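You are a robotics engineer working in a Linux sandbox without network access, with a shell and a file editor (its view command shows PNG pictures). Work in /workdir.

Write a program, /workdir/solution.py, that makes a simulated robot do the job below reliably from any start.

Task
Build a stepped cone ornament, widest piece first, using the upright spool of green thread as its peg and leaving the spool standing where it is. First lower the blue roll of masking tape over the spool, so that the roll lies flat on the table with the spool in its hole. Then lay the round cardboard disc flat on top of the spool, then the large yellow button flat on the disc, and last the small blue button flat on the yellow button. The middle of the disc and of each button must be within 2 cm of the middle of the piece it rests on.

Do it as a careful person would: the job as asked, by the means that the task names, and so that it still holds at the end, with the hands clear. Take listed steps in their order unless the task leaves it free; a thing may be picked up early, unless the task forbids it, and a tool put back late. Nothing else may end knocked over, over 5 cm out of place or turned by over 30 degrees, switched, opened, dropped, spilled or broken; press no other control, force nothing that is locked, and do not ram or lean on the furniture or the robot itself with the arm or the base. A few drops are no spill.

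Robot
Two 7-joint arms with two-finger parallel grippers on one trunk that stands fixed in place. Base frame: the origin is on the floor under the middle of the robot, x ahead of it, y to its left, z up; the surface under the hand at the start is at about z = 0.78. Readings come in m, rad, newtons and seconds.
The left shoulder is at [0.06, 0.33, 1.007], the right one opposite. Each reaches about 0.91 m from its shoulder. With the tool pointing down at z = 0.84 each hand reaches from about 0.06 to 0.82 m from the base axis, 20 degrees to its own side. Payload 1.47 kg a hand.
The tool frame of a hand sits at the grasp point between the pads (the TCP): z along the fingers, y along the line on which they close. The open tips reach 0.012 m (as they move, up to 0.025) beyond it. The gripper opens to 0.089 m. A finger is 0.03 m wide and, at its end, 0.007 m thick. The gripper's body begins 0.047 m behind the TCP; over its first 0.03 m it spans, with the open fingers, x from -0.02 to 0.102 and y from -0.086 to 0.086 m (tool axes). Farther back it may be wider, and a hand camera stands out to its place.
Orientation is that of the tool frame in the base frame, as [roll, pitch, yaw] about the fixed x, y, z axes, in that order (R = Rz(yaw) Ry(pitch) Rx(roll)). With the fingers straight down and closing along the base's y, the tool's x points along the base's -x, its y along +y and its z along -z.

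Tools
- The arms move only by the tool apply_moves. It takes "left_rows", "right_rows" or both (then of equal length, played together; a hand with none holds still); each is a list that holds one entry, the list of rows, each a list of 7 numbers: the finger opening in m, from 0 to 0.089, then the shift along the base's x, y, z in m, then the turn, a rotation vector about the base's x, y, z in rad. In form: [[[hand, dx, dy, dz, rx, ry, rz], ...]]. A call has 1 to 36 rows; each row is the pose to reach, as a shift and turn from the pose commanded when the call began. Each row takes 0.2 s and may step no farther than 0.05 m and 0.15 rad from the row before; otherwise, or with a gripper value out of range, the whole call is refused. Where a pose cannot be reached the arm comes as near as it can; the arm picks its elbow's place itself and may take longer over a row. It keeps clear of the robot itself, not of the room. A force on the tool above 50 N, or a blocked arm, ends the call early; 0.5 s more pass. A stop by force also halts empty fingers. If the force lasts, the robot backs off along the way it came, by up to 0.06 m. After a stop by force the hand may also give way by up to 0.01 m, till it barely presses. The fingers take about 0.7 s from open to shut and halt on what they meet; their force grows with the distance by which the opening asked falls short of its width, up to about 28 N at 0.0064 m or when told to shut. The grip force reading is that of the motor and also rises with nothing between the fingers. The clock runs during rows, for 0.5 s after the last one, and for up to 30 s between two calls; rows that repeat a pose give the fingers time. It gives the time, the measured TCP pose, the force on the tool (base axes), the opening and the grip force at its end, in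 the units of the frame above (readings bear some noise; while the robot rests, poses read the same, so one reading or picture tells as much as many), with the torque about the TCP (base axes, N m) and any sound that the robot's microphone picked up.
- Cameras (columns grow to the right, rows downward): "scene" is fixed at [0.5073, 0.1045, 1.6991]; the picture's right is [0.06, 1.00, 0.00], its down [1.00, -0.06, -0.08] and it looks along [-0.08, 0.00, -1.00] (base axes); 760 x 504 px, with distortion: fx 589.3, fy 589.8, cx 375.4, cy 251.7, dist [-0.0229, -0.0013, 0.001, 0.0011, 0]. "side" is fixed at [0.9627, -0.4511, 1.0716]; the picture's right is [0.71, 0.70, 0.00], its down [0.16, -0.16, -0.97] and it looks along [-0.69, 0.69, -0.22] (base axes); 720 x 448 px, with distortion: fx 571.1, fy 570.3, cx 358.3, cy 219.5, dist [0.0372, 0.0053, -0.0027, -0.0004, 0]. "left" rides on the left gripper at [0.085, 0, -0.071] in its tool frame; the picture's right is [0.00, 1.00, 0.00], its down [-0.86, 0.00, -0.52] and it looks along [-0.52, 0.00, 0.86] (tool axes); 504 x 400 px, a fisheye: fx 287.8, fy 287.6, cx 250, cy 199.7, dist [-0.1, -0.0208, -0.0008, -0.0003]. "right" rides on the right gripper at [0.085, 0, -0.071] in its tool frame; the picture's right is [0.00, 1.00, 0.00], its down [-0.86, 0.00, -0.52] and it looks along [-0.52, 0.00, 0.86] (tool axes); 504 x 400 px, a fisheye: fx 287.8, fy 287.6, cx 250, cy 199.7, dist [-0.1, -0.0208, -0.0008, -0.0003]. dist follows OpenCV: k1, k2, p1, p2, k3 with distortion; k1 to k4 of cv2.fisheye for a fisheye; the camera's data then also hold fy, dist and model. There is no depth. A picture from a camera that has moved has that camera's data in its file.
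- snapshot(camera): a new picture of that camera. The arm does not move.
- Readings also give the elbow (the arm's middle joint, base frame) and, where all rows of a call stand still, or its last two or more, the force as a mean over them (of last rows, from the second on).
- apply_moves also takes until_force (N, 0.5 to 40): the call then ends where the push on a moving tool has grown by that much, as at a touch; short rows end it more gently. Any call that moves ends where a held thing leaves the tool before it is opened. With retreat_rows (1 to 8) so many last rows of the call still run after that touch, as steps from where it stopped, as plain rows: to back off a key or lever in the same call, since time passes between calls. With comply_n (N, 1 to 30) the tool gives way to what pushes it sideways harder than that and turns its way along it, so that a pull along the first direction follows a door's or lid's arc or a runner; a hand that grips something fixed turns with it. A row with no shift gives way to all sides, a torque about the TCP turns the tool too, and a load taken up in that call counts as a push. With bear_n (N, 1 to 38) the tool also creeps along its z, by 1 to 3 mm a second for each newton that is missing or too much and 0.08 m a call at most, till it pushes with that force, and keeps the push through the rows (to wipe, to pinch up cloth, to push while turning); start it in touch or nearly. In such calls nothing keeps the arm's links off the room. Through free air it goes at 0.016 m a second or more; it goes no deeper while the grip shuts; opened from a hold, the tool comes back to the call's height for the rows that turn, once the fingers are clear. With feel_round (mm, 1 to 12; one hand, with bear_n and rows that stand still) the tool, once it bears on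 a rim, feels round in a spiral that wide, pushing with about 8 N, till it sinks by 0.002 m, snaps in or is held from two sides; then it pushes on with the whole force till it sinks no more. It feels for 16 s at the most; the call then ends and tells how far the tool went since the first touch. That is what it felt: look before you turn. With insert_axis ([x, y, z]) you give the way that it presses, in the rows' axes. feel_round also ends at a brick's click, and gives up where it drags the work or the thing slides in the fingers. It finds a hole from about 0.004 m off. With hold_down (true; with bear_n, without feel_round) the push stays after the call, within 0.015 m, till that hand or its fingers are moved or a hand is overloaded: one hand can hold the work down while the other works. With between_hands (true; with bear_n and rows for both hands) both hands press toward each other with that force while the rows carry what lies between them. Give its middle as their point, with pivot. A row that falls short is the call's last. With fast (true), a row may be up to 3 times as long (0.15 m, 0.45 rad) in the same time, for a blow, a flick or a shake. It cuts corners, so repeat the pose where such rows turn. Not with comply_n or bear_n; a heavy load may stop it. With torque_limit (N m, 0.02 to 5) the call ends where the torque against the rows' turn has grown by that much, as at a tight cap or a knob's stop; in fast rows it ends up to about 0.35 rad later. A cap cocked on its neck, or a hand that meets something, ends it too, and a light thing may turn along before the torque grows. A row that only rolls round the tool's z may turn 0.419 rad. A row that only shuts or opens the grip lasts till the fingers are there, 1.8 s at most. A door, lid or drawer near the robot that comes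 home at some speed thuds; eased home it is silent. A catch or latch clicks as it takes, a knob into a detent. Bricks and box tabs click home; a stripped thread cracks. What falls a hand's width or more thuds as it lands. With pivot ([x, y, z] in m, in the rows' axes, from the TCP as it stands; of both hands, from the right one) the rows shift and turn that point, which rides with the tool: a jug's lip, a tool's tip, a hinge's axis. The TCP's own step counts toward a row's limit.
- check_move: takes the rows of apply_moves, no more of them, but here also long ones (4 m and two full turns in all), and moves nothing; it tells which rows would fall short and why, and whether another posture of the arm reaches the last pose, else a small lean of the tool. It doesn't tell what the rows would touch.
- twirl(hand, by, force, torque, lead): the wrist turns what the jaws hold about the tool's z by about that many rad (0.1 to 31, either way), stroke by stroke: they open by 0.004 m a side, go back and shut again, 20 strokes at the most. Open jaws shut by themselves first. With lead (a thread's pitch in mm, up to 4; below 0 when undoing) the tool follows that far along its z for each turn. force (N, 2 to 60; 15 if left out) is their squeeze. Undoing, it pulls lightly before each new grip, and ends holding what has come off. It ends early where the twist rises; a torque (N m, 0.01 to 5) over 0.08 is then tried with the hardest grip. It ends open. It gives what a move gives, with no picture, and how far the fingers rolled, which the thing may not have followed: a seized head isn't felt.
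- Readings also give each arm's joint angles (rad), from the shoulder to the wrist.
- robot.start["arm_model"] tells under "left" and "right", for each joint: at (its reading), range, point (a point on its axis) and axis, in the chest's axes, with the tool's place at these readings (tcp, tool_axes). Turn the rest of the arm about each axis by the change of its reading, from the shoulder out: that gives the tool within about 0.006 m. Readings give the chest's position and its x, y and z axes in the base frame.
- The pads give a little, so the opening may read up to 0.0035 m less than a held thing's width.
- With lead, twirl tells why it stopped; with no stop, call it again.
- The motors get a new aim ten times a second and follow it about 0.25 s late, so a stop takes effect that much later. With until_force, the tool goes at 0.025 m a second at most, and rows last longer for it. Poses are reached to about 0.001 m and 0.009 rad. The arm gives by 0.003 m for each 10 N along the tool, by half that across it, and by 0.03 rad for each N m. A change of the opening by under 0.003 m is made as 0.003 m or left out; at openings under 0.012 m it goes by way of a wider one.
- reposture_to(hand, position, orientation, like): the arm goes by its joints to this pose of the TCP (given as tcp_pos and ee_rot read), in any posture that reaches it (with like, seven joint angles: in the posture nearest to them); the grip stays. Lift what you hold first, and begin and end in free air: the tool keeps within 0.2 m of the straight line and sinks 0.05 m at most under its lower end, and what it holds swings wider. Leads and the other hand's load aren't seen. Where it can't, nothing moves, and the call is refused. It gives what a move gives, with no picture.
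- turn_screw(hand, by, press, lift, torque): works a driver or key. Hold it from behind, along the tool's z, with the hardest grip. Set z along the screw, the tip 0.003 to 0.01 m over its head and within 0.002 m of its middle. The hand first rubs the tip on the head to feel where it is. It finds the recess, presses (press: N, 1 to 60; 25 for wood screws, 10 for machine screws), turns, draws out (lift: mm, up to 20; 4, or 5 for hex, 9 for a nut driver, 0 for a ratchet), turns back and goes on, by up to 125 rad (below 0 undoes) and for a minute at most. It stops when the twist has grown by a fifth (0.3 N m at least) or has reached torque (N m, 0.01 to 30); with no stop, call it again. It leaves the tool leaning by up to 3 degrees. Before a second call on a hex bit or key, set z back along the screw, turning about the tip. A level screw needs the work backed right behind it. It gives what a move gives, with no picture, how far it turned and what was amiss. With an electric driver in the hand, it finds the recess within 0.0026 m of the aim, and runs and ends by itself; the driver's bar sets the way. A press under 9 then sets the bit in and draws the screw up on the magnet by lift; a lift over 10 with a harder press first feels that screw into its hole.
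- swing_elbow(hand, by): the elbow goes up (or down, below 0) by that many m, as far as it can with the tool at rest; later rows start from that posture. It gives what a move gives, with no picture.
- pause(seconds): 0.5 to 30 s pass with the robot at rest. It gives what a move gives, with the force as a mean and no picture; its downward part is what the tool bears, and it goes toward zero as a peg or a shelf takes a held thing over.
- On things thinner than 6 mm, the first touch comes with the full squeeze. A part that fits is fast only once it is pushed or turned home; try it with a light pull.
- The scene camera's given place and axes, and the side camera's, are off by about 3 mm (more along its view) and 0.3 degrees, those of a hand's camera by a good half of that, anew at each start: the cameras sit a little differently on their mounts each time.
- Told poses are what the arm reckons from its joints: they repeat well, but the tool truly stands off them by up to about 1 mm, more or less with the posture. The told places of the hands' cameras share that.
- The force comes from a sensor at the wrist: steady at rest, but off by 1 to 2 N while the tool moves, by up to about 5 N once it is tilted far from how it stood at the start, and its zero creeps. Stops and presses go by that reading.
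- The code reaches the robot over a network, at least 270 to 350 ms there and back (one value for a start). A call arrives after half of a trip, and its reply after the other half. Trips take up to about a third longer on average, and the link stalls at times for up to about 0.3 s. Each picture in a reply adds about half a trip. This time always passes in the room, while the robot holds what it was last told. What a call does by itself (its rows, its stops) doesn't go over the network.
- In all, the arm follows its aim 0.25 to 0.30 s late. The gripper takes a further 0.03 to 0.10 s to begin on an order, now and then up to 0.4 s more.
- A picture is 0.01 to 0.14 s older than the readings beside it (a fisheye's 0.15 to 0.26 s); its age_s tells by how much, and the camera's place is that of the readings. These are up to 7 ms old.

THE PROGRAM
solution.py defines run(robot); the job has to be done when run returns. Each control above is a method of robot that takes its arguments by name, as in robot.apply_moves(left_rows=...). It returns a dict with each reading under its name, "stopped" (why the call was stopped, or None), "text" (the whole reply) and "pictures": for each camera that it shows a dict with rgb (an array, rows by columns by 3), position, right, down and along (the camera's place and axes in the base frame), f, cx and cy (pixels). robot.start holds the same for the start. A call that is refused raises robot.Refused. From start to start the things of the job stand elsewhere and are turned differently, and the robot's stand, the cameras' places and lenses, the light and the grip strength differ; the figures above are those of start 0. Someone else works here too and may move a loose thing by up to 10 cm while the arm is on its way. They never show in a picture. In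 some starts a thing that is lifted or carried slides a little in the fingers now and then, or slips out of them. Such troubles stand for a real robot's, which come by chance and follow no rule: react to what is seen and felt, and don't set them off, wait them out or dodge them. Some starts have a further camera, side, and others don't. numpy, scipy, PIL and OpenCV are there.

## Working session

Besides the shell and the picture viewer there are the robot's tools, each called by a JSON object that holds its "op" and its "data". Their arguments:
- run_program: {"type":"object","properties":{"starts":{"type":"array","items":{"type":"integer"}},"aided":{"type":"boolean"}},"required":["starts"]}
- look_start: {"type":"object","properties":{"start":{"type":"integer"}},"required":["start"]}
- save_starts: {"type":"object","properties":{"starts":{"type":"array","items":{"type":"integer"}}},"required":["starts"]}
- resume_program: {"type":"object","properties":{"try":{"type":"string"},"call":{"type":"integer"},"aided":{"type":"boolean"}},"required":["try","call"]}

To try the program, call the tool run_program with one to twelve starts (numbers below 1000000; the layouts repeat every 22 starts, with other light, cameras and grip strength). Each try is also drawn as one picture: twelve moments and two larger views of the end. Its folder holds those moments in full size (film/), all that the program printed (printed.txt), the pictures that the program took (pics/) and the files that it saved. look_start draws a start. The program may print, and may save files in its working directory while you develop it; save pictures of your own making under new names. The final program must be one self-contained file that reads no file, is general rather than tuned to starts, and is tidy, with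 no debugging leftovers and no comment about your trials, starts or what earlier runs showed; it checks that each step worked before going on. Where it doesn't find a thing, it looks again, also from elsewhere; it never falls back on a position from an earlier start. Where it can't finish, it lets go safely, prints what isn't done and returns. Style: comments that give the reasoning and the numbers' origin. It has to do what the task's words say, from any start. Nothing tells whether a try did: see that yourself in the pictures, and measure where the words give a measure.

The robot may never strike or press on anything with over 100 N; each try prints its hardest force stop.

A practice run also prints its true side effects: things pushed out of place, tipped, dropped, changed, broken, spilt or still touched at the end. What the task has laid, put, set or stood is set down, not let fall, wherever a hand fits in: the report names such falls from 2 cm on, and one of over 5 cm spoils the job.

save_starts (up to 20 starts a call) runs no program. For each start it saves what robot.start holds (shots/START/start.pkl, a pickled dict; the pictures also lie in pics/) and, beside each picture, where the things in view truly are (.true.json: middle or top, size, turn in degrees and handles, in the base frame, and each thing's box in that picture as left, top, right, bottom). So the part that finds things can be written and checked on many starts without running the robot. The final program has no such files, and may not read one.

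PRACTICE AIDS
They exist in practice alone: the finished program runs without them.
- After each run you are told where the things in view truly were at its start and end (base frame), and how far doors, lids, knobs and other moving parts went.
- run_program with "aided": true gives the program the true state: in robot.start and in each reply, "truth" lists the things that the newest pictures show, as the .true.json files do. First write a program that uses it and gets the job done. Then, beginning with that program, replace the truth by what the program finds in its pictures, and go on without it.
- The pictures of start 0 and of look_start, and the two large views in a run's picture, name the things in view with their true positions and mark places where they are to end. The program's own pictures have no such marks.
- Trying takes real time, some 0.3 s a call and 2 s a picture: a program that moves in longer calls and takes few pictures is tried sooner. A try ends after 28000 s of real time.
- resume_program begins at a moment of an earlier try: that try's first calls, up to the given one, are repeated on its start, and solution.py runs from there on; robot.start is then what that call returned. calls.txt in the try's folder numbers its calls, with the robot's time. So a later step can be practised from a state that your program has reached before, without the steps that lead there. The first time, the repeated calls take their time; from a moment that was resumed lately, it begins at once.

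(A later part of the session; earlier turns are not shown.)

```bash
cd /workdir; python3 - <<'E'
import json,pickle,cv2,numpy as np
for s in (17,39):
    for x in json.load(open(f'shots/{s}/pics/000_scene.true.json'))['things'][:7]: print(s,x)
d=pickle.load(open('shots/34/start.pkl','rb')); print(d['text'])
rows=[]
for s in (17,39):
    r=[]
    for c in ['scene','left','right','side']:
        im=cv2.imread(f'shots/{s}/pics/000_{c}.png')
        b=[x for x in json.load(open(f'shots/{s}/pics/000_{c}.true.json'))['things'] if x['name']=='button' and x['centre'][0]<0.4]
        if b:
            l,t,rr,bb=b[0]['box']; cx,cy=(l+rr)/2,(t+bb)/2
            r.append(cv2.resize(cv2.getRectSubPix(im,(60,60),(cx,cy)),(300,300),interpolation=cv2.INTER_CUBIC))
        else: r.append(np.zeros((300,300,3),np.uint8))
    rows.append(np.hstack(r))
cv2.imwrite('/tmp/a.png',np.vstack(rows))
E
```

```text
17 {'name': 'masking tape', 'centre': [0.64, 0.105, 0.792], 'size': [0.112, 0.112, 0.025], 'yaw': -174.0, 'tilt': 0, 'foot_top_z': [0.78, 0.805], 'box': [410, 376, 476, 443]}
17 {'name': 'marble table', 'top': [0.735, 0.0, 0.78], 'size': [1.56, 0.77], 'yaw': -90.0}
17 {'name': 'cardboard disc', 'centre': [0.436, -0.122, 0.782], 'size': [0.06, 0.06, 0.004], 'yaw': -166.0, 'tilt': 0, 'foot_top_z': [0.78, 0.784], 'box': [296, 288, 327, 320]}
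17 {'name': 'thread spool', 'centre': [0.55, 0.026, 0.801], 'size': [0.028, 0.028, 0.043], 'yaw': -90.0, 'tilt': 0, 'foot_top_z': [0.78, 0.823], 'box': [386, 351, 403, 368]}
17 {'name': 'button', 'centre': [0.56, -0.139, 0.782], 'size': [0.022, 0.021, 0.004], 'yaw': -41.0, 'tilt': 0, 'foot_top_z': [0.78, 0.784], 'box': [298, 366, 311, 378]}
17 {'name': 'button', 'centre': [0.346, 0.07, 0.782], 'size': [0.022, 0.021, 0.004], 'yaw': -23.0, 'tilt': 0, 'foot_top_z': [0.78, 0.784], 'box': [403, 246, 414, 257]}
17 {'name': 'button', 'centre': [0.645, -0.262, 0.782], 'size': [0.022, 0.021, 0.004], 'yaw': -90.0, 'tilt': 0, 'foot_top_z': [0.78, 0.784], 'box': [231, 418, 244, 432]}
39 {'name': 'masking tape', 'centre': [0.64, 0.105, 0.792], 'size': [0.112, 0.112, 0.025], 'yaw': -174.0, 'tilt': 0, 'foot_top_z': [0.78, 0.805], 'box': [180, 128, 255, 200]}
39 {'name': 'marble table', 'top': [0.735, 0.0, 0.78], 'size': [1.56, 0.77], 'yaw': -90.0}
39 {'name': 'cardboard disc', 'centre': [0.436, -0.122, 0.782], 'size': [0.06, 0.06, 0.004], 'yaw': -166.0, 'tilt': 0, 'foot_top_z': [0.78, 0.784], 'box': [389, 146, 426, 183]}
39 {'name': 'thread spool', 'centre': [0.55, 0.026, 0.801], 'size': [0.028, 0.028, 0.043], 'yaw': -90.0, 'tilt': 0, 'foot_top_z': [0.78, 0.823], 'box': [280, 159, 301, 183]}
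39 {'name': 'button', 'centre': [0.56, -0.139, 0.782], 'size': [0.022, 0.021, 0.004], 'yaw': -41.0, 'tilt': 0, 'foot_top_z': [0.78, 0.784], 'box': [358, 97, 371, 109]}
39 {'name': 'button', 'centre': [0.346, 0.07, 0.782], 'size': [0.022, 0.021, 0.004], 'yaw': -23.0, 'tilt': 0, 'foot_top_z': [0.78, 0.784], 'box': [351, 279, 364, 293]}
39 {'name': 'button', 'centre': [0.645, -0.262, 0.782], 'size': [0.022, 0.021, 0.004], 'yaw': -90.0, 'tilt': 0, 'foot_top_z': [0.78, 0.784], 'box': [379, 13, 391, 25]}
time: 0.0
left_tcp_pos: [0.3571, 0.5987, 1.0765]
left_ee_rot: [3.142, 0.0, -3.141]
left_contact_force: [0.0, 0.0, 0.0]
left_ft_torque: [0.0, 0.0, 0.0]
left_grip_width: 0.0889
left_grasp_force: 0.1
left_joint angles: [-0.62, -0.265, -0.099, 2.002, -0.026, 1.405, 2.429]
left_elbow: [0.0352, 0.3191, 1.3031]
right_tcp_pos: [0.4275, -0.1784, 1.0053]
right_ee_rot: [-3.142, 0.0, 3.14]
right_contact_force: [0.0, 0.0, 0.0]
right_ft_torque: [0.0, 0.0, 0.0]
right_grip_width: 0.0889
right_grasp_force: 0.1
right_joint angles: [1.157, -0.349, -0.677, 2.199, -0.23, 1.227, -2.55]
right_elbow: [0.065, -0.3999, 1.2961]
chest position: [-0.0001, 0.0002, 1.007]
chest axes: [[1.0, -0.0002, 0.0], [0.0002, 1.0, 0.0], [0.0, 0.0, 1.0]]
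```

View /tmp/a.png

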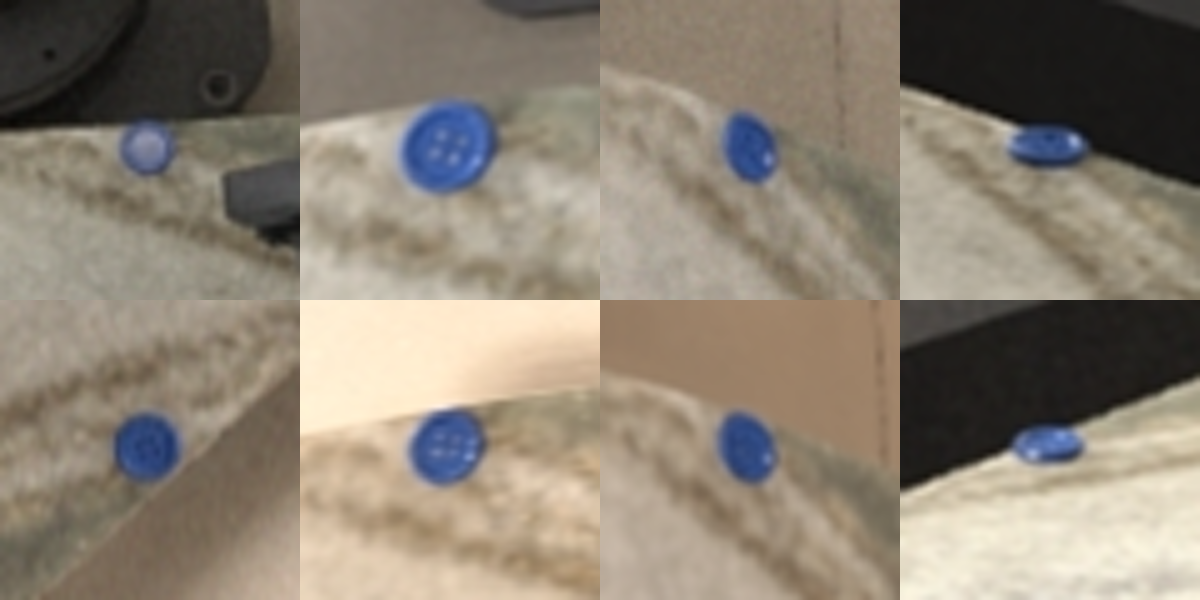

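```bash
cd /workdir; cat > dev/common.py <<'E'
import json,pickle,cv2,numpy as np
def project(p,P):
    P=np.asarray(P,float); d=P-np.asarray(p['position'])
    x,y,z=d@np.asarray(p['right']),d@np.asarray(p['down']),d@np.asarray(p['along'])
    k=p['dist']
    if p['model']=='fisheye':
        r=np.hypot(x,y)+1e-12; t=np.arctan2(r,z); t2=t*t
        s=t*(1+t2*(k[0]+t2*(k[1]+t2*(k[2]+t2*k[3]))))/r; a,b=x*s,y*s
    else:
        x,y=x/z,y/z; r2=x*x+y*y; s=1+r2*(k[0]+r2*(k[1]+r2*k[4]))
        a=x*s+2*k[2]*x*y+k[3]*(r2+2*x*x); b=y*s+k[2]*(r2+2*y*y)+2*k[3]*x*y
    return np.stack([p['cx']+p['f']*a,p['cy']+p['fy']*b],-1)
def load(s):
    d=pickle.load(open(f'/workdir/shots/{s}/start.pkl','rb'))
    T={}
    for c in d['pictures']:
        for x in json.load(open(f'/workdir/shots/{s}/pics/000_{c}.true.json'))['things']:
            T[(x['name'],tuple(x.get('centre',x.get('top'))))]=x
    return d,list(T.values())
def truth(s):
    d,T=load(s%22); out={}
    tab=[x for x in T if 'table' in x['name']][0]['top']
    for x in T:
        n={'masking tape':'roll','cardboard disc':'disc','thread spool':'spool'}.get(x['name'])
        if n: out[n]=np.array(x['centre'])
        if x['name']=='button' and not (abs(x['centre'][0]-tab[0]+0.103)<0.02 and x['centre'][1]-tab[1]<-0.255):
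            u=project(d['pictures']['scene'],x['centre']).round().astype(int); c=d['pictures']['scene']['rgb'][u[1]-3:u[1]+4,u[0]-3:u[0]+4].reshape(-1,3).mean(0)
            out['blue' if c[2]>c[0] else 'yellow']=np.array(x['centre'])
    out['table']=np.array(tab)
    return out
E
cat > dev/colours.py <<'E'
import sys; sys.path.insert(0,'/workdir/dev')
from common import *
from PIL import Image
res={}
for s in range(40):
    d,_=load(s); T=truth(s); assert len(T)==6,(s,T)
    for c,p in d['pictures'].items():
        if c=='side': continue
        seen=[tuple(x.get('centre',())) for x in json.load(open(f'shots/{s}/pics/000_{c}.true.json'))['things']]
        im=np.log(cv2.GaussianBlur(p['rgb'].astype(np.float32),(0,0),0.7)+8)
        H,W=im.shape[:2]
        def samp(P):
            u=project(p,P).round().astype(int); ok=(u[:,0]>=0)&(u[:,0]<W)&(u[:,1]>=0)&(u[:,1]<H); u=u[ok]
            return im[u[:,1],u[:,0]]
        g=np.stack(np.meshgrid(np.arange(0.42,0.7,0.004),np.arange(-0.25,0.3,0.004),[0.78]),-1).reshape(-1,3)
        t=samp(g); t=t[t.mean(1)>np.log(70)]
        feat=lambda a: np.stack([a[:,0]-a[:,1],a[:,2]-a[:,1],a[:,1]],1)
        ref=np.median(feat(t),0)
        res.setdefault('ref',[]).append(np.r_[ref[:2],np.exp(ref[2])])
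        res.setdefault('table_p2',[]).append(np.percentile(feat(t)-ref,2,axis=0));res.setdefault('table_p98',[]).append(np.percentile(feat(t)-ref,98,axis=0))
        a=np.linspace(0,6.28,40); ring=np.stack([np.cos(a),np.sin(a),0*a],1)
        for n,r,h in (('roll',0.048,0.0125),('core',0.0395,0.0125),('disc',0.02,0.002),('yellow',0.006,0.002),('blue',0.006,0.002),('spool',0.009,0.0215),('green',0,0)):
            k={'green':'spool','core':'roll'}.get(n,n)
            if tuple(T[k]) not in seen: continue
            if n=='green':
                if c=='scene': continue
                v=p['position']-T[k]; v[2]=0; v/=np.linalg.norm(v)
                P=T[k]+0.013*v+np.outer(np.linspace(-0.01,0.01,9),[0,0,1])
            else: P=T[k]+r*ring+[0,0,h]
            q=samp(P)
            if len(q): res.setdefault(n+'_'+('scene' if c=='scene' else 'hand'),[]).append(np.median(feat(q),0)-ref)
np.set_printoptions(precision=2,suppress=True,linewidth=200)
for k,v in res.items():
    v=np.array(v); print(k.ljust(14),len(v),'R/G',np.percentile(v[:,0],[0,5,50,95,100]),'B/G',np.percentile(v[:,1],[0,5,50,95,100]),'G',np.percentile(v[:,2],[0,5,50,95,100]))
E
python3 dev/colours.py
```

```text
Traceback (most recent call last):
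  File "/workdir/dev/colours.py", line 6, in <module>
    d,_=load(s); T=truth(s); assert len(T)==6,(s,T)
                                    ^^^^^^^^^
AssertionError: (8, {'roll': array([0.499, 0.19 , 0.792]), 'disc': array([ 0.451, -0.162,  0.782]), 'spool': array([0.545, 0.034, 0.801]), 'yellow': array([ 0.506, -0.05 ,  0.782]), 'table': array([ 0.735, -0.05 ,  0.78 ])})
```

```bash
cd /workdir; python3 - <<'E'
import re
s=open('dev/common.py').read()
s=s.replace("d,T=load(s%22); out={}","d,T=load(s%22); out={}; B=[]")
s=s.replace("            out['blue' if c[2]>c[0] else 'yellow']=np.array(x['centre'])\n","            B.append((c[2]/c[0],x['centre']))\n    B.sort(); assert len(B)==2; out['yellow']=np.array(B[0][1]); out['blue']=np.array(B[1][1])\n")
open('dev/common.py','w').write(s)
E
python3 dev/colours.py
```

```text
ref            120 R/G [-0.05 -0.    0.05  0.1   0.2 ] B/G [-0.19 -0.17 -0.1  -0.05 -0.01] G [133.38 147.49 176.   216.03 234.16]
table_p2       120 R/G [-0.44 -0.42 -0.33 -0.03 -0.02] B/G [-0.26 -0.24 -0.21 -0.1  -0.09] G [-0.89 -0.81 -0.67 -0.44 -0.34]
table_p98      120 R/G [0.05 0.06 0.13 0.16 0.27] B/G [0.04 0.05 0.55 0.6  0.62] G [0.12 0.15 0.21 0.36 0.53]
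roll_scene     40 R/G [-0.39 -0.37 -0.3  -0.12 -0.04] B/G [0.12 0.3  0.54 0.59 0.61] G [-0.84 -0.78 -0.62 -0.48 -0.43]
core_scene     40 R/G [-0.08 -0.02  0.02  0.04  0.05] B/G [0.01 0.02 0.07 0.15 0.27] G [-0.86 -0.78 -0.54 -0.19 -0.11]
disc_scene     40 R/G [0.08 0.15 0.17 0.19 0.19] B/G [-0.28 -0.27 -0.25 -0.22 -0.22] G [-0.14 -0.08 -0.04  0.06  0.19]
yellow_scene   40 R/G [-0.09  0.01  0.09  0.15  0.16] B/G [-1.31 -1.26 -0.77 -0.23 -0.15] G [-0.1   0.01  0.08  0.22  0.37]
blue_scene     40 R/G [-0.54 -0.45 -0.23 -0.04 -0.03] B/G [0.08 0.11 0.44 0.63 0.66] G [-0.78 -0.65 -0.46 -0.04  0.01]
spool_scene    40 R/G [-0.11 -0.04 -0.01 -0.    0.01] B/G [-0.03  0.01  0.05  0.08  0.12] G [-0.25 -0.11  0.23  0.33  0.39]
roll_hand      80 R/G [-0.44 -0.43 -0.37 -0.22 -0.07] B/G [0.25 0.46 0.58 0.62 0.63] G [-2.84 -0.84 -0.65 -0.55 -0.42]
core_hand      80 R/G [-0.1  -0.02  0.03  0.06  0.07] B/G [-0.05 -0.02  0.07  0.16  0.25] G [-2.86 -0.52 -0.31 -0.19 -0.13]
disc_hand      79 R/G [0.1  0.12 0.17 0.18 0.19] B/G [-0.28 -0.27 -0.24 -0.22 -0.2 ] G [-0.13 -0.09 -0.03  0.09  0.2 ]
yellow_hand    80 R/G [-0.02  0.01  0.1   0.14  0.14] B/G [-1.35 -1.26 -0.92 -0.44 -0.31] G [-0.03  0.03  0.11  0.22  0.24]
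blue_hand      80 R/G [-0.59 -0.55 -0.42 -0.26 -0.08] B/G [0.2  0.48 0.59 0.65 0.67] G [-0.75 -0.7  -0.63 -0.45 -0.21]
spool_hand     80 R/G [-0.11 -0.05 -0.01  0.01  0.04] B/G [-0.03  0.03  0.06  0.09  0.11] G [-1.43 -1.24  0.21  0.31  0.36]
green_hand     80 R/G [-0.7  -0.68 -0.54  0.    0.04] B/G [-0.58 -0.54 -0.49  0.06  0.09] G [-1.41 -1.24 -0.64 -0.21 -0.11]
```

```bash
cd /workdir; cat > solution.py <<'E'
import json
from collections import namedtuple
import numpy as np
from scipy.spatial.transform import Rotation

TABLE_Z = 0.78
UP = np.array([0.0, 0.0, 1.0])
Piece = namedtuple("Piece", "name radius height")
ROLL = Piece("roll", 0.056, 0.025)
SPOOL = Piece("spool", 0.014, 0.043)
DISC = Piece("disc", 0.030, 0.004)
YELLOW = Piece("yellow", 0.011, 0.004)
BLUE = Piece("blue", 0.011, 0.004)
Pose = namedtuple("Pose", "pos yaw lean")

def heading(a): return np.array([np.cos(a), np.sin(a), 0.0])
def tool_axes(yaw, lean):
    return Rotation.from_euler("xyz", [np.pi, -lean, yaw])
def tip_reach(opening):
    return 0.0253 - 0.055 + np.sqrt(0.055**2 - ((opening - 0.017) / 2) ** 2)
def tip_drop(opening, lean):
    return tip_reach(opening) * np.cos(lean) + 0.015 * abs(np.sin(lean))

class Arm:
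    def __init__(self, robot, side):
        self.robot, self.side, self.reply = robot, side, robot.start
        self.sign = 1 if side == "left" else -1
        self.shoulder = np.array([0.06, 0.33 * self.sign, 1.007])
        self.opening = 0.089
        self.sync()
    def read(self, what): return self.reply[f"{self.side}_{what}"]
    def azimuth(self, pos): return np.arctan2(pos[1] - self.shoulder[1], pos[0] - self.shoulder[0])
    def sync(self):
        self.pos = np.array(self.read("tcp_pos"))
        self.axes = Rotation.from_euler("xyz", self.read("ee_rot"))
        _, pitch, yaw = self.read("ee_rot")
        rough = self.azimuth(self.pos) + self.sign * self.read("joint angles")[6]
        self.yaw = yaw + 2 * np.pi * np.round((rough - yaw) / (2 * np.pi))
        self.lean = -pitch
    def stretch(self, pose):
        z = tool_axes(pose.yaw, pose.lean).apply(UP)
        v = pose.pos - 0.247 * z - self.shoulder
        a = v @ z
        return np.hypot(a, np.linalg.norm(v - a * z) - 0.076)
    def move(self, *poses, opening=None, step=0.04, until_force=None, wait=0):
        if opening is not None: self.opening = opening
        path, last = [], Pose(self.pos, self.yaw, self.lean)
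        for pose in poses:
            if not isinstance(pose, Pose): pose = Pose(np.array(pose), last.yaw, last.lean)
            turn = np.hypot(pose.yaw - last.yaw, pose.lean - last.lean)
            n = int(max(1, np.ceil(np.linalg.norm(pose.pos - last.pos) / step), np.ceil(turn / 0.135)))
            path += [Pose(*(a + (b - a) * k / n for a, b in zip(last, pose))) for k in range(1, n + 1)]
            last = pose
        path += [last] * wait
        size = 36 if np.ptp([p.yaw for p in path]) < 2.5 else 20
        for i in range(0, len(path), size):
            part = path[i:i + size]
            rows = [[float(self.opening), *map(float, p.pos - self.pos), *map(float, (tool_axes(p.yaw, p.lean) * self.axes.inv()).as_rotvec())] for p in part]
            extra = {"until_force": until_force} if until_force else {}
            self.reply = self.robot.apply_moves(**{f"{self.side}_rows": [rows]}, **extra)
            r = self.reply
            print(f"  {r['time']:.1f} {self.side} ->", np.round(part[-1].pos, 4), round(part[-1].yaw, 2), round(part[-1].lean, 2), round(self.opening, 4), '|', self.read('tcp_pos'), self.read('ee_rot'), 'w', self.read('grip_width'), self.read('grasp_force'), 'F', self.read('contact_force'), 'q', self.read('joint angles'), (r['stopped'] or '')[:110], [k+': '+str(r[k]) for k in r if not k.startswith(('left_','right_','chest','text','time','truth','pict','stopped')) and 'joints allow' not in k])
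            self.pos, self.yaw, self.lean = part[-1]
            self.axes = tool_axes(self.yaw, self.lean)
            if r["stopped"]:
                if until_force: self.pos = np.array([*self.pos[:2], self.read("tcp_pos")[2]])
                else: self.sync()
                return False
            if np.linalg.norm(self.pos - self.read("tcp_pos")) > 0.003:
                print('   SHORT'); self.sync()
        return True
    def park(self):
        home = np.array([0.30, 0.48 * self.sign, 1.05])
        if np.linalg.norm(self.pos - home) > 0.01:
            self.move(self.pos + max(0, 0.93 - self.pos[2]) * UP, Pose(home, 0.0, 0.0), opening=0.089)

def run(robot):
    arms = [Arm(robot, "left"), Arm(robot, "right")]
    where, log = {}, []
    def note(truth):
        tab = [x for x in robot.start['truth'] if 'table' in x['name']][0]['top']
        B = []
        for x in truth:
            n = {'masking tape': ROLL, 'cardboard disc': DISC, 'thread spool': SPOOL}.get(x['name'])
            if n: where[n] = np.array(x['centre']); info[n.name] = x
            if x['name'] == 'button' and not any(np.hypot(x['centre'][0]-tab[0]-a, x['centre'][1]-tab[1]-b) < 0.004 for a, b in ((-0.09,-0.262),(-0.107,-0.335),(-0.116,-0.372))): B.append(x)
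        if YELLOW not in where:
            p = robot.start['pictures']['scene']
            def col(x):
                d = np.array(x['centre']) - p['position']; u = int(p['cx'] + p['f'] * (d @ p['right']) / (d @ p['along'])); v = int(p['cy'] + p['f'] * (d @ p['down']) / (d @ p['along']))
                c = p['rgb'][v-3:v+4, u-3:u+4].reshape(-1, 3).mean(0); return c[2] / c[0]
            B.sort(key=col); where[YELLOW], where[BLUE] = (np.array(b['centre']) for b in B)
        else:
            cost = lambda a, x: np.linalg.norm(where[a] - x['centre']) ** 0.5
            if len(B) == 2:
                if cost(YELLOW, B[0]) + cost(BLUE, B[1]) > cost(YELLOW, B[1]) + cost(BLUE, B[0]): B.reverse()
                where[YELLOW], where[BLUE] = (np.array(b['centre']) for b in B); info['yellow'], info['blue'] = B
            elif B:
                k = min((YELLOW, BLUE), key=lambda a: cost(a, B[0]))
                if cost(k, B[0]) > 0.05 and cur[0] in (YELLOW, BLUE): k = cur[0]
                where[k] = np.array(B[0]['centre']); info[k.name] = B[0]
    info, cur = {}, [None]
    note(robot.start['truth'])
    def look(arm, label, cam=None):
        r = robot.snapshot(camera=cam or arm.side); note(r['truth'])
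        log.append(dict(label=label, piece=cur[0].name, cam=cam or arm.side, where={k.name: v.tolist() for k, v in where.items()}, tilt={k: v['tilt'] for k, v in info.items()}, tcp=arm.read('tcp_pos'), rot=arm.read('ee_rot'), width=arm.read('grip_width')))
        json.dump(log, open('log.json', 'w'))
        x = info.get(cur[0].name, {})
        print(' look', label, where[cur[0]], 'tilt', x.get('tilt'), 'in tool', np.round(Rotation.from_euler('xyz', arm.read('ee_rot')).inv().apply(where[cur[0]] - arm.read('tcp_pos')), 4))
    def grip_pose(arm, piece, at, foot, lean, side, dyaw=0):
        yaw = arm.azimuth(at) + dyaw
        R = tool_axes(yaw, lean)
        if piece is ROLL:
            z = foot + 0.006 + tip_drop(0.02, lean)
            xy = at + side * 0.0455 * R.apply([0, 1, 0]) - heading(yaw) * 0.015 * np.sin(lean)
        else:
            z = foot + 0.0005 + tip_drop(2 * piece.radius - 0.002, lean)
            xy = at - R.apply([-min(0.007, 0.06 * lean), 0, tip_reach(2 * piece.radius) - 0.002])
        return Pose(np.array([xy[0], xy[1], z]), yaw, lean)
    for a in arms: a.park()
    for piece, below, foot in ((ROLL, SPOOL, 0), (DISC, SPOOL, 0.043), (YELLOW, DISC, 0.047), (BLUE, YELLOW, 0.051)):
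        cur[0] = piece
        for attempt in range(3):
            plans = []
            for arm in arms:
                for lean in np.radians([0, 3, 6, 9, 12, 15]):
                    for side in (1, -1):
                        a = grip_pose(arm, piece, where[piece], TABLE_Z + 0.02, lean, side); b = grip_pose(arm, piece, where[SPOOL], TABLE_Z + 0.075, lean, side)
                        s = max(arm.stretch(a), arm.stretch(b))
                        if s < 0.634: plans.append((lean * 10 + s, arm.side, lean, side))
            print(piece.name, min(plans))
            _, name, lean, side = min(plans); arm = arms[name == 'right']; arms[name == 'left'].park()
            w0 = 0.045 if piece is ROLL else 2 * piece.radius + 0.012
            g = grip_pose(arm, piece, where[piece], TABLE_Z, lean, side)
            lp = np.array([*where[piece][:2], TABLE_Z + 0.13])
            while arm.stretch(g._replace(pos=lp)) > 0.63: lp -= 0.005 * heading(arm.azimuth(lp))
            arm.move(g._replace(pos=lp), opening=0.089); look(arm, 'high')
            for k in range(3):
                g = grip_pose(arm, piece, where[piece], TABLE_Z, lean, side); old = where[piece]
                arm.move(g._replace(pos=g.pos + (0.015 + piece.height) * UP), opening=w0); look(arm, 'low')
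                if np.linalg.norm(old - where[piece]) < 0.002: break
            if piece is ROLL:
                arm.move(g, step=0.005, until_force=4)
            else:
                z = TABLE_Z + tip_drop(w0, lean)
                arm.move([*g.pos[:2], z + 0.006], step=0.01)
                arm.move([*g.pos[:2], z - 0.004], step=0.001, until_force=2)
                print(' table at', arm.pos[2] - tip_drop(w0, lean))
                arm.move(arm.pos + (g.pos[2] - z) * UP)
            arm.move(arm.pos, opening=0.0 if piece is ROLL else 2 * piece.radius - 0.007)
            look(arm, 'gripped')
            off = arm.pos[2] - TABLE_Z
            up = arm.pos + 0.075 * UP
            while arm.stretch(g._replace(pos=up)) > 0.634: up -= 0.005 * heading(arm.azimuth(up))
            ok = arm.move(arm.pos + 0.01 * UP, step=0.005) and arm.move(up, step=0.02)
            look(arm, 'lifted')
            t = grip_pose(arm, piece, where[below], TABLE_Z + foot, lean, side)
            lp = np.array([*t.pos[:2], TABLE_Z + off + 0.078]) - heading(t.yaw) * (piece.radius + 0.012)
            ok = ok and arm.move(t._replace(pos=lp), step=0.025)
            look(arm, 'carry')
            if not ok or arm.read('grip_width') < 2 * piece.radius - 0.006 and piece is not ROLL or arm.read('grip_width') < 0.01:
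                print(' LOST'); look(arm, 'lost', 'scene'); arm.move(arm.pos + 0.03 * UP, opening=0.089); continue
            d = where[below] - where[piece]; d[2] = 0
            rest = TABLE_Z + foot + piece.height / 2 - where[piece][2]
            goal = arm.pos + d + rest * UP
            arm.move(goal + (0.055 if piece is ROLL else 0.012) * UP, step=0.015); look(arm, 'over')
            if piece is ROLL: arm.move(goal + 0.006 * UP, step=0.005, until_force=3)
            else: arm.move(goal + 0.005 * UP, step=0.004)
            arm.move(goal - 0.004 * UP, step=0.001, until_force=2)
            print(' rest error', arm.pos[2] - goal[2])
            look(arm, 'touch')
            arm.move(arm.pos, opening=arm.read('grip_width') + (0.007 if piece is ROLL else 0.010))
            arm.move(arm.pos + 0.012 * UP, step=0.004)
            arm.move(arm.pos + (0.04 if piece is ROLL else 0.005) * UP, step=0.01)
            lp = np.array([*where[SPOOL][:2], TABLE_Z + 0.13])
            while arm.stretch(t._replace(pos=lp)) > 0.63: lp -= 0.005 * heading(arm.azimuth(lp))
            arm.move(lp, opening=0.089); look(arm, 'after')
            look(arm, 'after_scene', 'scene')
            break
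    for a in arms: a.park()
    look(arm, 'end', 'scene')
E
cp solution.py dev/aided.py
```

```text
(no output)
```

{"op": "run_program", "data": {"starts": [0,16], "aided": true}}

```text
start 0: the program ran to its end; ended at 146 s after 104 calls; force stops 0; side effects: none; picture: runs/004_start0/film.png
truly, at the start (base frame, m): masking tape middle [0.491, 0.235, 0.792], turned -13.0 degrees; marble table top [0.785, 0.0, 0.78], turned -90.0 degrees; cardboard disc middle [0.618, -0.011, 0.782], turned -43.0 degrees; thread spool middle [0.637, 0.121, 0.801], turned -90.0 degrees; button middle [0.515, -0.016, 0.782], turned 139.0 degrees; button middle [0.456, 0.027, 0.782], turned 109.0 degrees; button middle [0.695, -0.262, 0.782], turned -90.0 degrees; button middle [0.678, -0.335, 0.782], turned 51.0 degrees; wide blue brush middle [0.665, 0.37, 0.786], turned -88.0 degrees; button middle [0.669, -0.372, 0.782], turned 98.0 degrees; thin red brush middle [0.7, 0.36, 0.783], turned -82.0 degrees
truly, at the end (base frame, m): masking tape middle [0.637, 0.12, 0.792], turned -20.0 degrees; marble table top [0.785, 0.0, 0.78], turned -90.0 degrees; cardboard disc middle [0.638, 0.12, 0.825], turned -31.0 degrees; thread spool middle [0.637, 0.121, 0.801], turned -90.0 degrees; button middle [0.638, 0.12, 0.829], turned 156.0 degrees; button middle [0.638, 0.12, 0.832], turned 126.0 degrees
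 [0.4558, 0.027, 0.8811] [-3.14, 0.0, -0.654] w 0.022 24.2 F [0.1, 0.1, -0.1] q [0.326, 0.204, 0.342, 2.061, -0.089, 0.888, 0.063]  []
 look lifted [0.455 0.027 0.857] tilt 0 in tool [-0.0006  0.0005  0.0241]
  128.0 left -> [0.6164 0.1279 0.8839] -0.35 0.0 0.015 | [0.617, 0.1277, 0.8837] [-3.14, 0.0, -0.352] w 0.022 24.7 F [0.1, 0.0, -0.1] q [0.195, 0.494, 0.185, 1.627, -0.103, 1.031, 0.061]  []
 look carry [0.616 0.127 0.86 ] tilt 0 in tool [-0.0007  0.001   0.0237]
  129.8 left -> [0.6384 0.1209 0.8689] -0.35 0.0 0.015 | [0.6385, 0.121, 0.8685] [-3.14, 0.0, -0.352] w 0.022 24.4 F [0.1, 0.0, -0.1] q [0.209, 0.588, 0.178, 1.522, -0.117, 1.042, 0.063]  []
 look over [0.638 0.12  0.844] tilt 0 in tool [-0.0001  0.0012  0.0245]
  131.7 left -> [0.6384 0.1209 0.8619] -0.35 0.0 0.015 | [0.638, 0.1212, 0.8614] [-3.14, 0.001, -0.352] w 0.022 23.9 F [0.1, 0.1, 0.0] q [0.209, 0.597, 0.176, 1.531, -0.117, 1.026, 0.065]  []
  134.5 left -> [0.6384 0.1209 0.8529] -0.35 0.0 0.015 | [0.6386, 0.1213, 0.8559] [-3.14, 0.0, -0.352] w 0.022 24.7 F [0.2, 0.1, 0.5] q [0.209, 0.604, 0.175, 1.534, -0.119, 1.014, 0.065] stopped in row 10 (left hand): the force on the tool changed by as much as was asked; the commanded pose now l []
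 rest error -0.0010403292887265492
 look touch [0.638 0.12  0.832] tilt 0 in tool [-0.0001  0.0015  0.0239]
  136.3 left -> [0.6384 0.1209 0.8559] -0.35 0.0 0.032 | [0.6387, 0.1212, 0.8558] [-3.14, 0.0, -0.352] w 0.0317 0.0 F [0.2, 0.0, 0.0] q [0.211, 0.604, 0.175, 1.534, -0.119, 1.014, 0.065]  []
  138.1 left -> [0.6384 0.1209 0.8679] -0.35 0.0 0.032 | [0.6386, 0.1211, 0.8689] [-3.14, 0.0, -0.352] w 0.0317 0.0 F [0.0, 0.1, -0.1] q [0.209, 0.588, 0.176, 1.522, -0.115, 1.04, 0.063]  []
  139.2 left -> [0.6384 0.1209 0.8729] -0.35 0.0 0.032 | [0.6385, 0.1213, 0.8724] [-3.14, 0.0, -0.352] w 0.0317 0.0 F [-0.5, 0.1, -0.4] q [0.209, 0.585, 0.178, 1.517, -0.115, 1.051, 0.061]  []
  140.8 left -> [0.637 0.121 0.91 ] -0.35 0.0 0.089 | [0.637, 0.121, 0.9105] [-3.14, -0.005, -0.346] w 0.0887 0.1 F [-0.1, 0.2, -0.1] q [0.209, 0.538, 0.182, 1.48, -0.105, 1.127, 0.063]  []
 look after [0.638 0.12  0.832] tilt 0 in tool [0.0009 0.0007 0.0785]
 look after_scene [0.638 0.12  0.832] tilt 0 in tool [0.0009 0.0007 0.0785]
  145.7 left -> [0.3  0.48 1.05] 0.0 0.0 0.089 | [0.2999, 0.4805, 1.0498] [3.14, 0.0, 0.0] w 0.0887 0.1 F [-0.1, 0.0, 0.0] q [-0.222, -0.703, -0.241, 2.388, -0.154, 1.445, -0.387]  []
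 look end [0.638 0.12  0.832] tilt 0 in tool [0.3381 0.3602 0.2184]

start 16: the program ran to its end; ended at 186 s after 129 calls; force stops 0; side effects: none; picture: runs/004_start16/film.png
truly, at the start (base frame, m): masking tape middle [0.491, 0.269, 0.792], turned 158.0 degrees; marble table top [0.785, 0.0, 0.78], turned -90.0 degrees; cardboard disc middle [0.493, -0.112, 0.782], turned 155.0 degrees; thread spool middle [0.746, 0.086, 0.801], turned -90.0 degrees; button middle [0.576, -0.07, 0.782], turned -170.0 degrees; button middle [0.477, 0.023, 0.782], turned 138.0 degrees; wide blue brush middle [0.665, 0.37, 0.786], turned -88.0 degrees; thin red brush middle [0.7, 0.36, 0.783], turned -82.0 degrees; red paint pot middle [0.78, 0.27, 0.802], turned -90.0 degrees; red paint cap middle [0.815, 0.325, 0.785], turned -90.0 degrees; brush water glass middle [0.8, 0.45, 0.826], turned -90.0 degrees; sponge middle [0.71, 0.57, 0.796]
truly, at the end (base frame, m): masking tape middle [0.746, 0.086, 0.792], turned 146.0 degrees; marble table top [0.785, 0.0, 0.78], turned -90.0 degrees; cardboard disc middle [0.474, -0.056, 0.782], turned 153.0 degrees; thread spool middle [0.746, 0.086, 0.801], turned -90.0 degrees; button middle [0.474, -0.054, 0.786], turned -170.0 degrees; button middle [0.464, -0.102, 0.782], turned -94.0 degrees
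1, -0.197, 2.138, 0.052, 0.677, -0.038]  []
 look lifted [0.477 0.023 0.857] tilt 0 in tool [-0.007  -0.0003  0.0252]
  166.7 left -> [ 0.4596 -0.0426  0.8861] -0.75 0.16 0.015 | [0.4589, -0.0425, 0.8857] [-3.142, -0.159, -0.747] w 0.0216 16.3 F [-0.2, 0.4, 0.2] q [0.876, 0.241, -0.131, 2.035, 0.047, 0.71, -0.028]  []
 look carry [ 0.457 -0.04   0.86 ] tilt 0 in tool [-0.0071 -0.0006  0.0249]
  168.5 left -> [ 0.4766 -0.0586  0.8711] -0.75 0.16 0.015 | [0.4764, -0.0585, 0.871] [-3.142, -0.161, -0.747] w 0.0216 16.2 F [-0.4, 0.1, 0.5] q [0.866, 0.333, -0.122, 1.95, 0.061, 0.702, -0.038]  []
 look over [ 0.475 -0.056  0.845] tilt 0 in tool [-0.0069 -0.0009  0.0252]
  170.3 left -> [ 0.4766 -0.0586  0.8641] -0.75 0.16 0.015 | [0.4762, -0.0589, 0.8637] [-3.142, -0.161, -0.747] w 0.0216 16.1 F [-0.3, 0.2, 0.5] q [0.864, 0.346, -0.12, 1.955, 0.063, 0.684, -0.038]  []
  172.0 left -> [ 0.4766 -0.0586  0.8551] -0.75 0.16 0.015 | [0.4763, -0.0589, 0.8598] [-3.142, -0.159, -0.747] w 0.0144 0.1 F [-0.4, 0.1, 0.4] q [0.864, 0.353, -0.119, 1.958, 0.065, 0.675, -0.04] stopped in row 5 (left hand): the held thing left the tool; the commanded pose is now the measured one []
 rest error 0.0006675542273831825
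 look touch [ 0.464 -0.102  0.782] tilt 0 in tool [0.0077 0.0399 0.08  ]
  173.8 left -> [ 0.4766 -0.0586  0.8598] -0.75 0.16 0.0244 | [0.4763, -0.059, 0.86] [-3.142, -0.161, -0.747] w 0.0243 0.1 F [-0.4, 0.1, 0.6] q [0.864, 0.353, -0.119, 1.958, 0.065, 0.675, -0.04]  []
  175.5 left -> [ 0.4766 -0.0586  0.8718] -0.75 0.16 0.0244 | [0.4763, -0.0588, 0.8715] [-3.142, -0.161, -0.747] w 0.0243 0.2 F [-0.3, 0.0, 0.4] q [0.864, 0.332, -0.12, 1.95, 0.059, 0.703, -0.037]  []
  176.6 left -> [ 0.4766 -0.0586  0.8768] -0.75 0.16 0.0244 | [0.4761, -0.0587, 0.8769] [-3.142, -0.161, -0.747] w 0.0243 0.2 F [-0.4, 0.2, 0.5] q [0.864, 0.323, -0.12, 1.944, 0.058, 0.716, -0.035]  []
  179.9 left -> [0.7413 0.0877 0.91  ] -0.75 0.16 0.089 | [0.7411, 0.0867, 0.9114] [-3.138, -0.159, -0.749] w 0.0888 0.0 F [-0.2, 0.2, 0.6] q [0.386, 0.895, -0.122, 0.918, 0.173, 1.192, -0.487]  []
 look after [ 0.464 -0.102  0.782] tilt 0 in tool [-0.094   0.3273  0.1148]
 look after_scene [ 0.464 -0.102  0.782] tilt 0 in tool [-0.094   0.3273  0.1148]
  185.3 left -> [0.3  0.48 1.05] 0.0 0.0 0.089 | [0.2991, 0.4787, 1.0511] [3.14, -0.001, 0.007] w 0.0888 0.1 F [-0.6, 0.2, 0.0] q [0.07, -0.775, -0.428, 2.379, -0.293, 1.494, -0.215]  []
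 look end [ 0.464 -0.102  0.782] tilt 0 in tool [0.1606 0.5814 0.2702]
```

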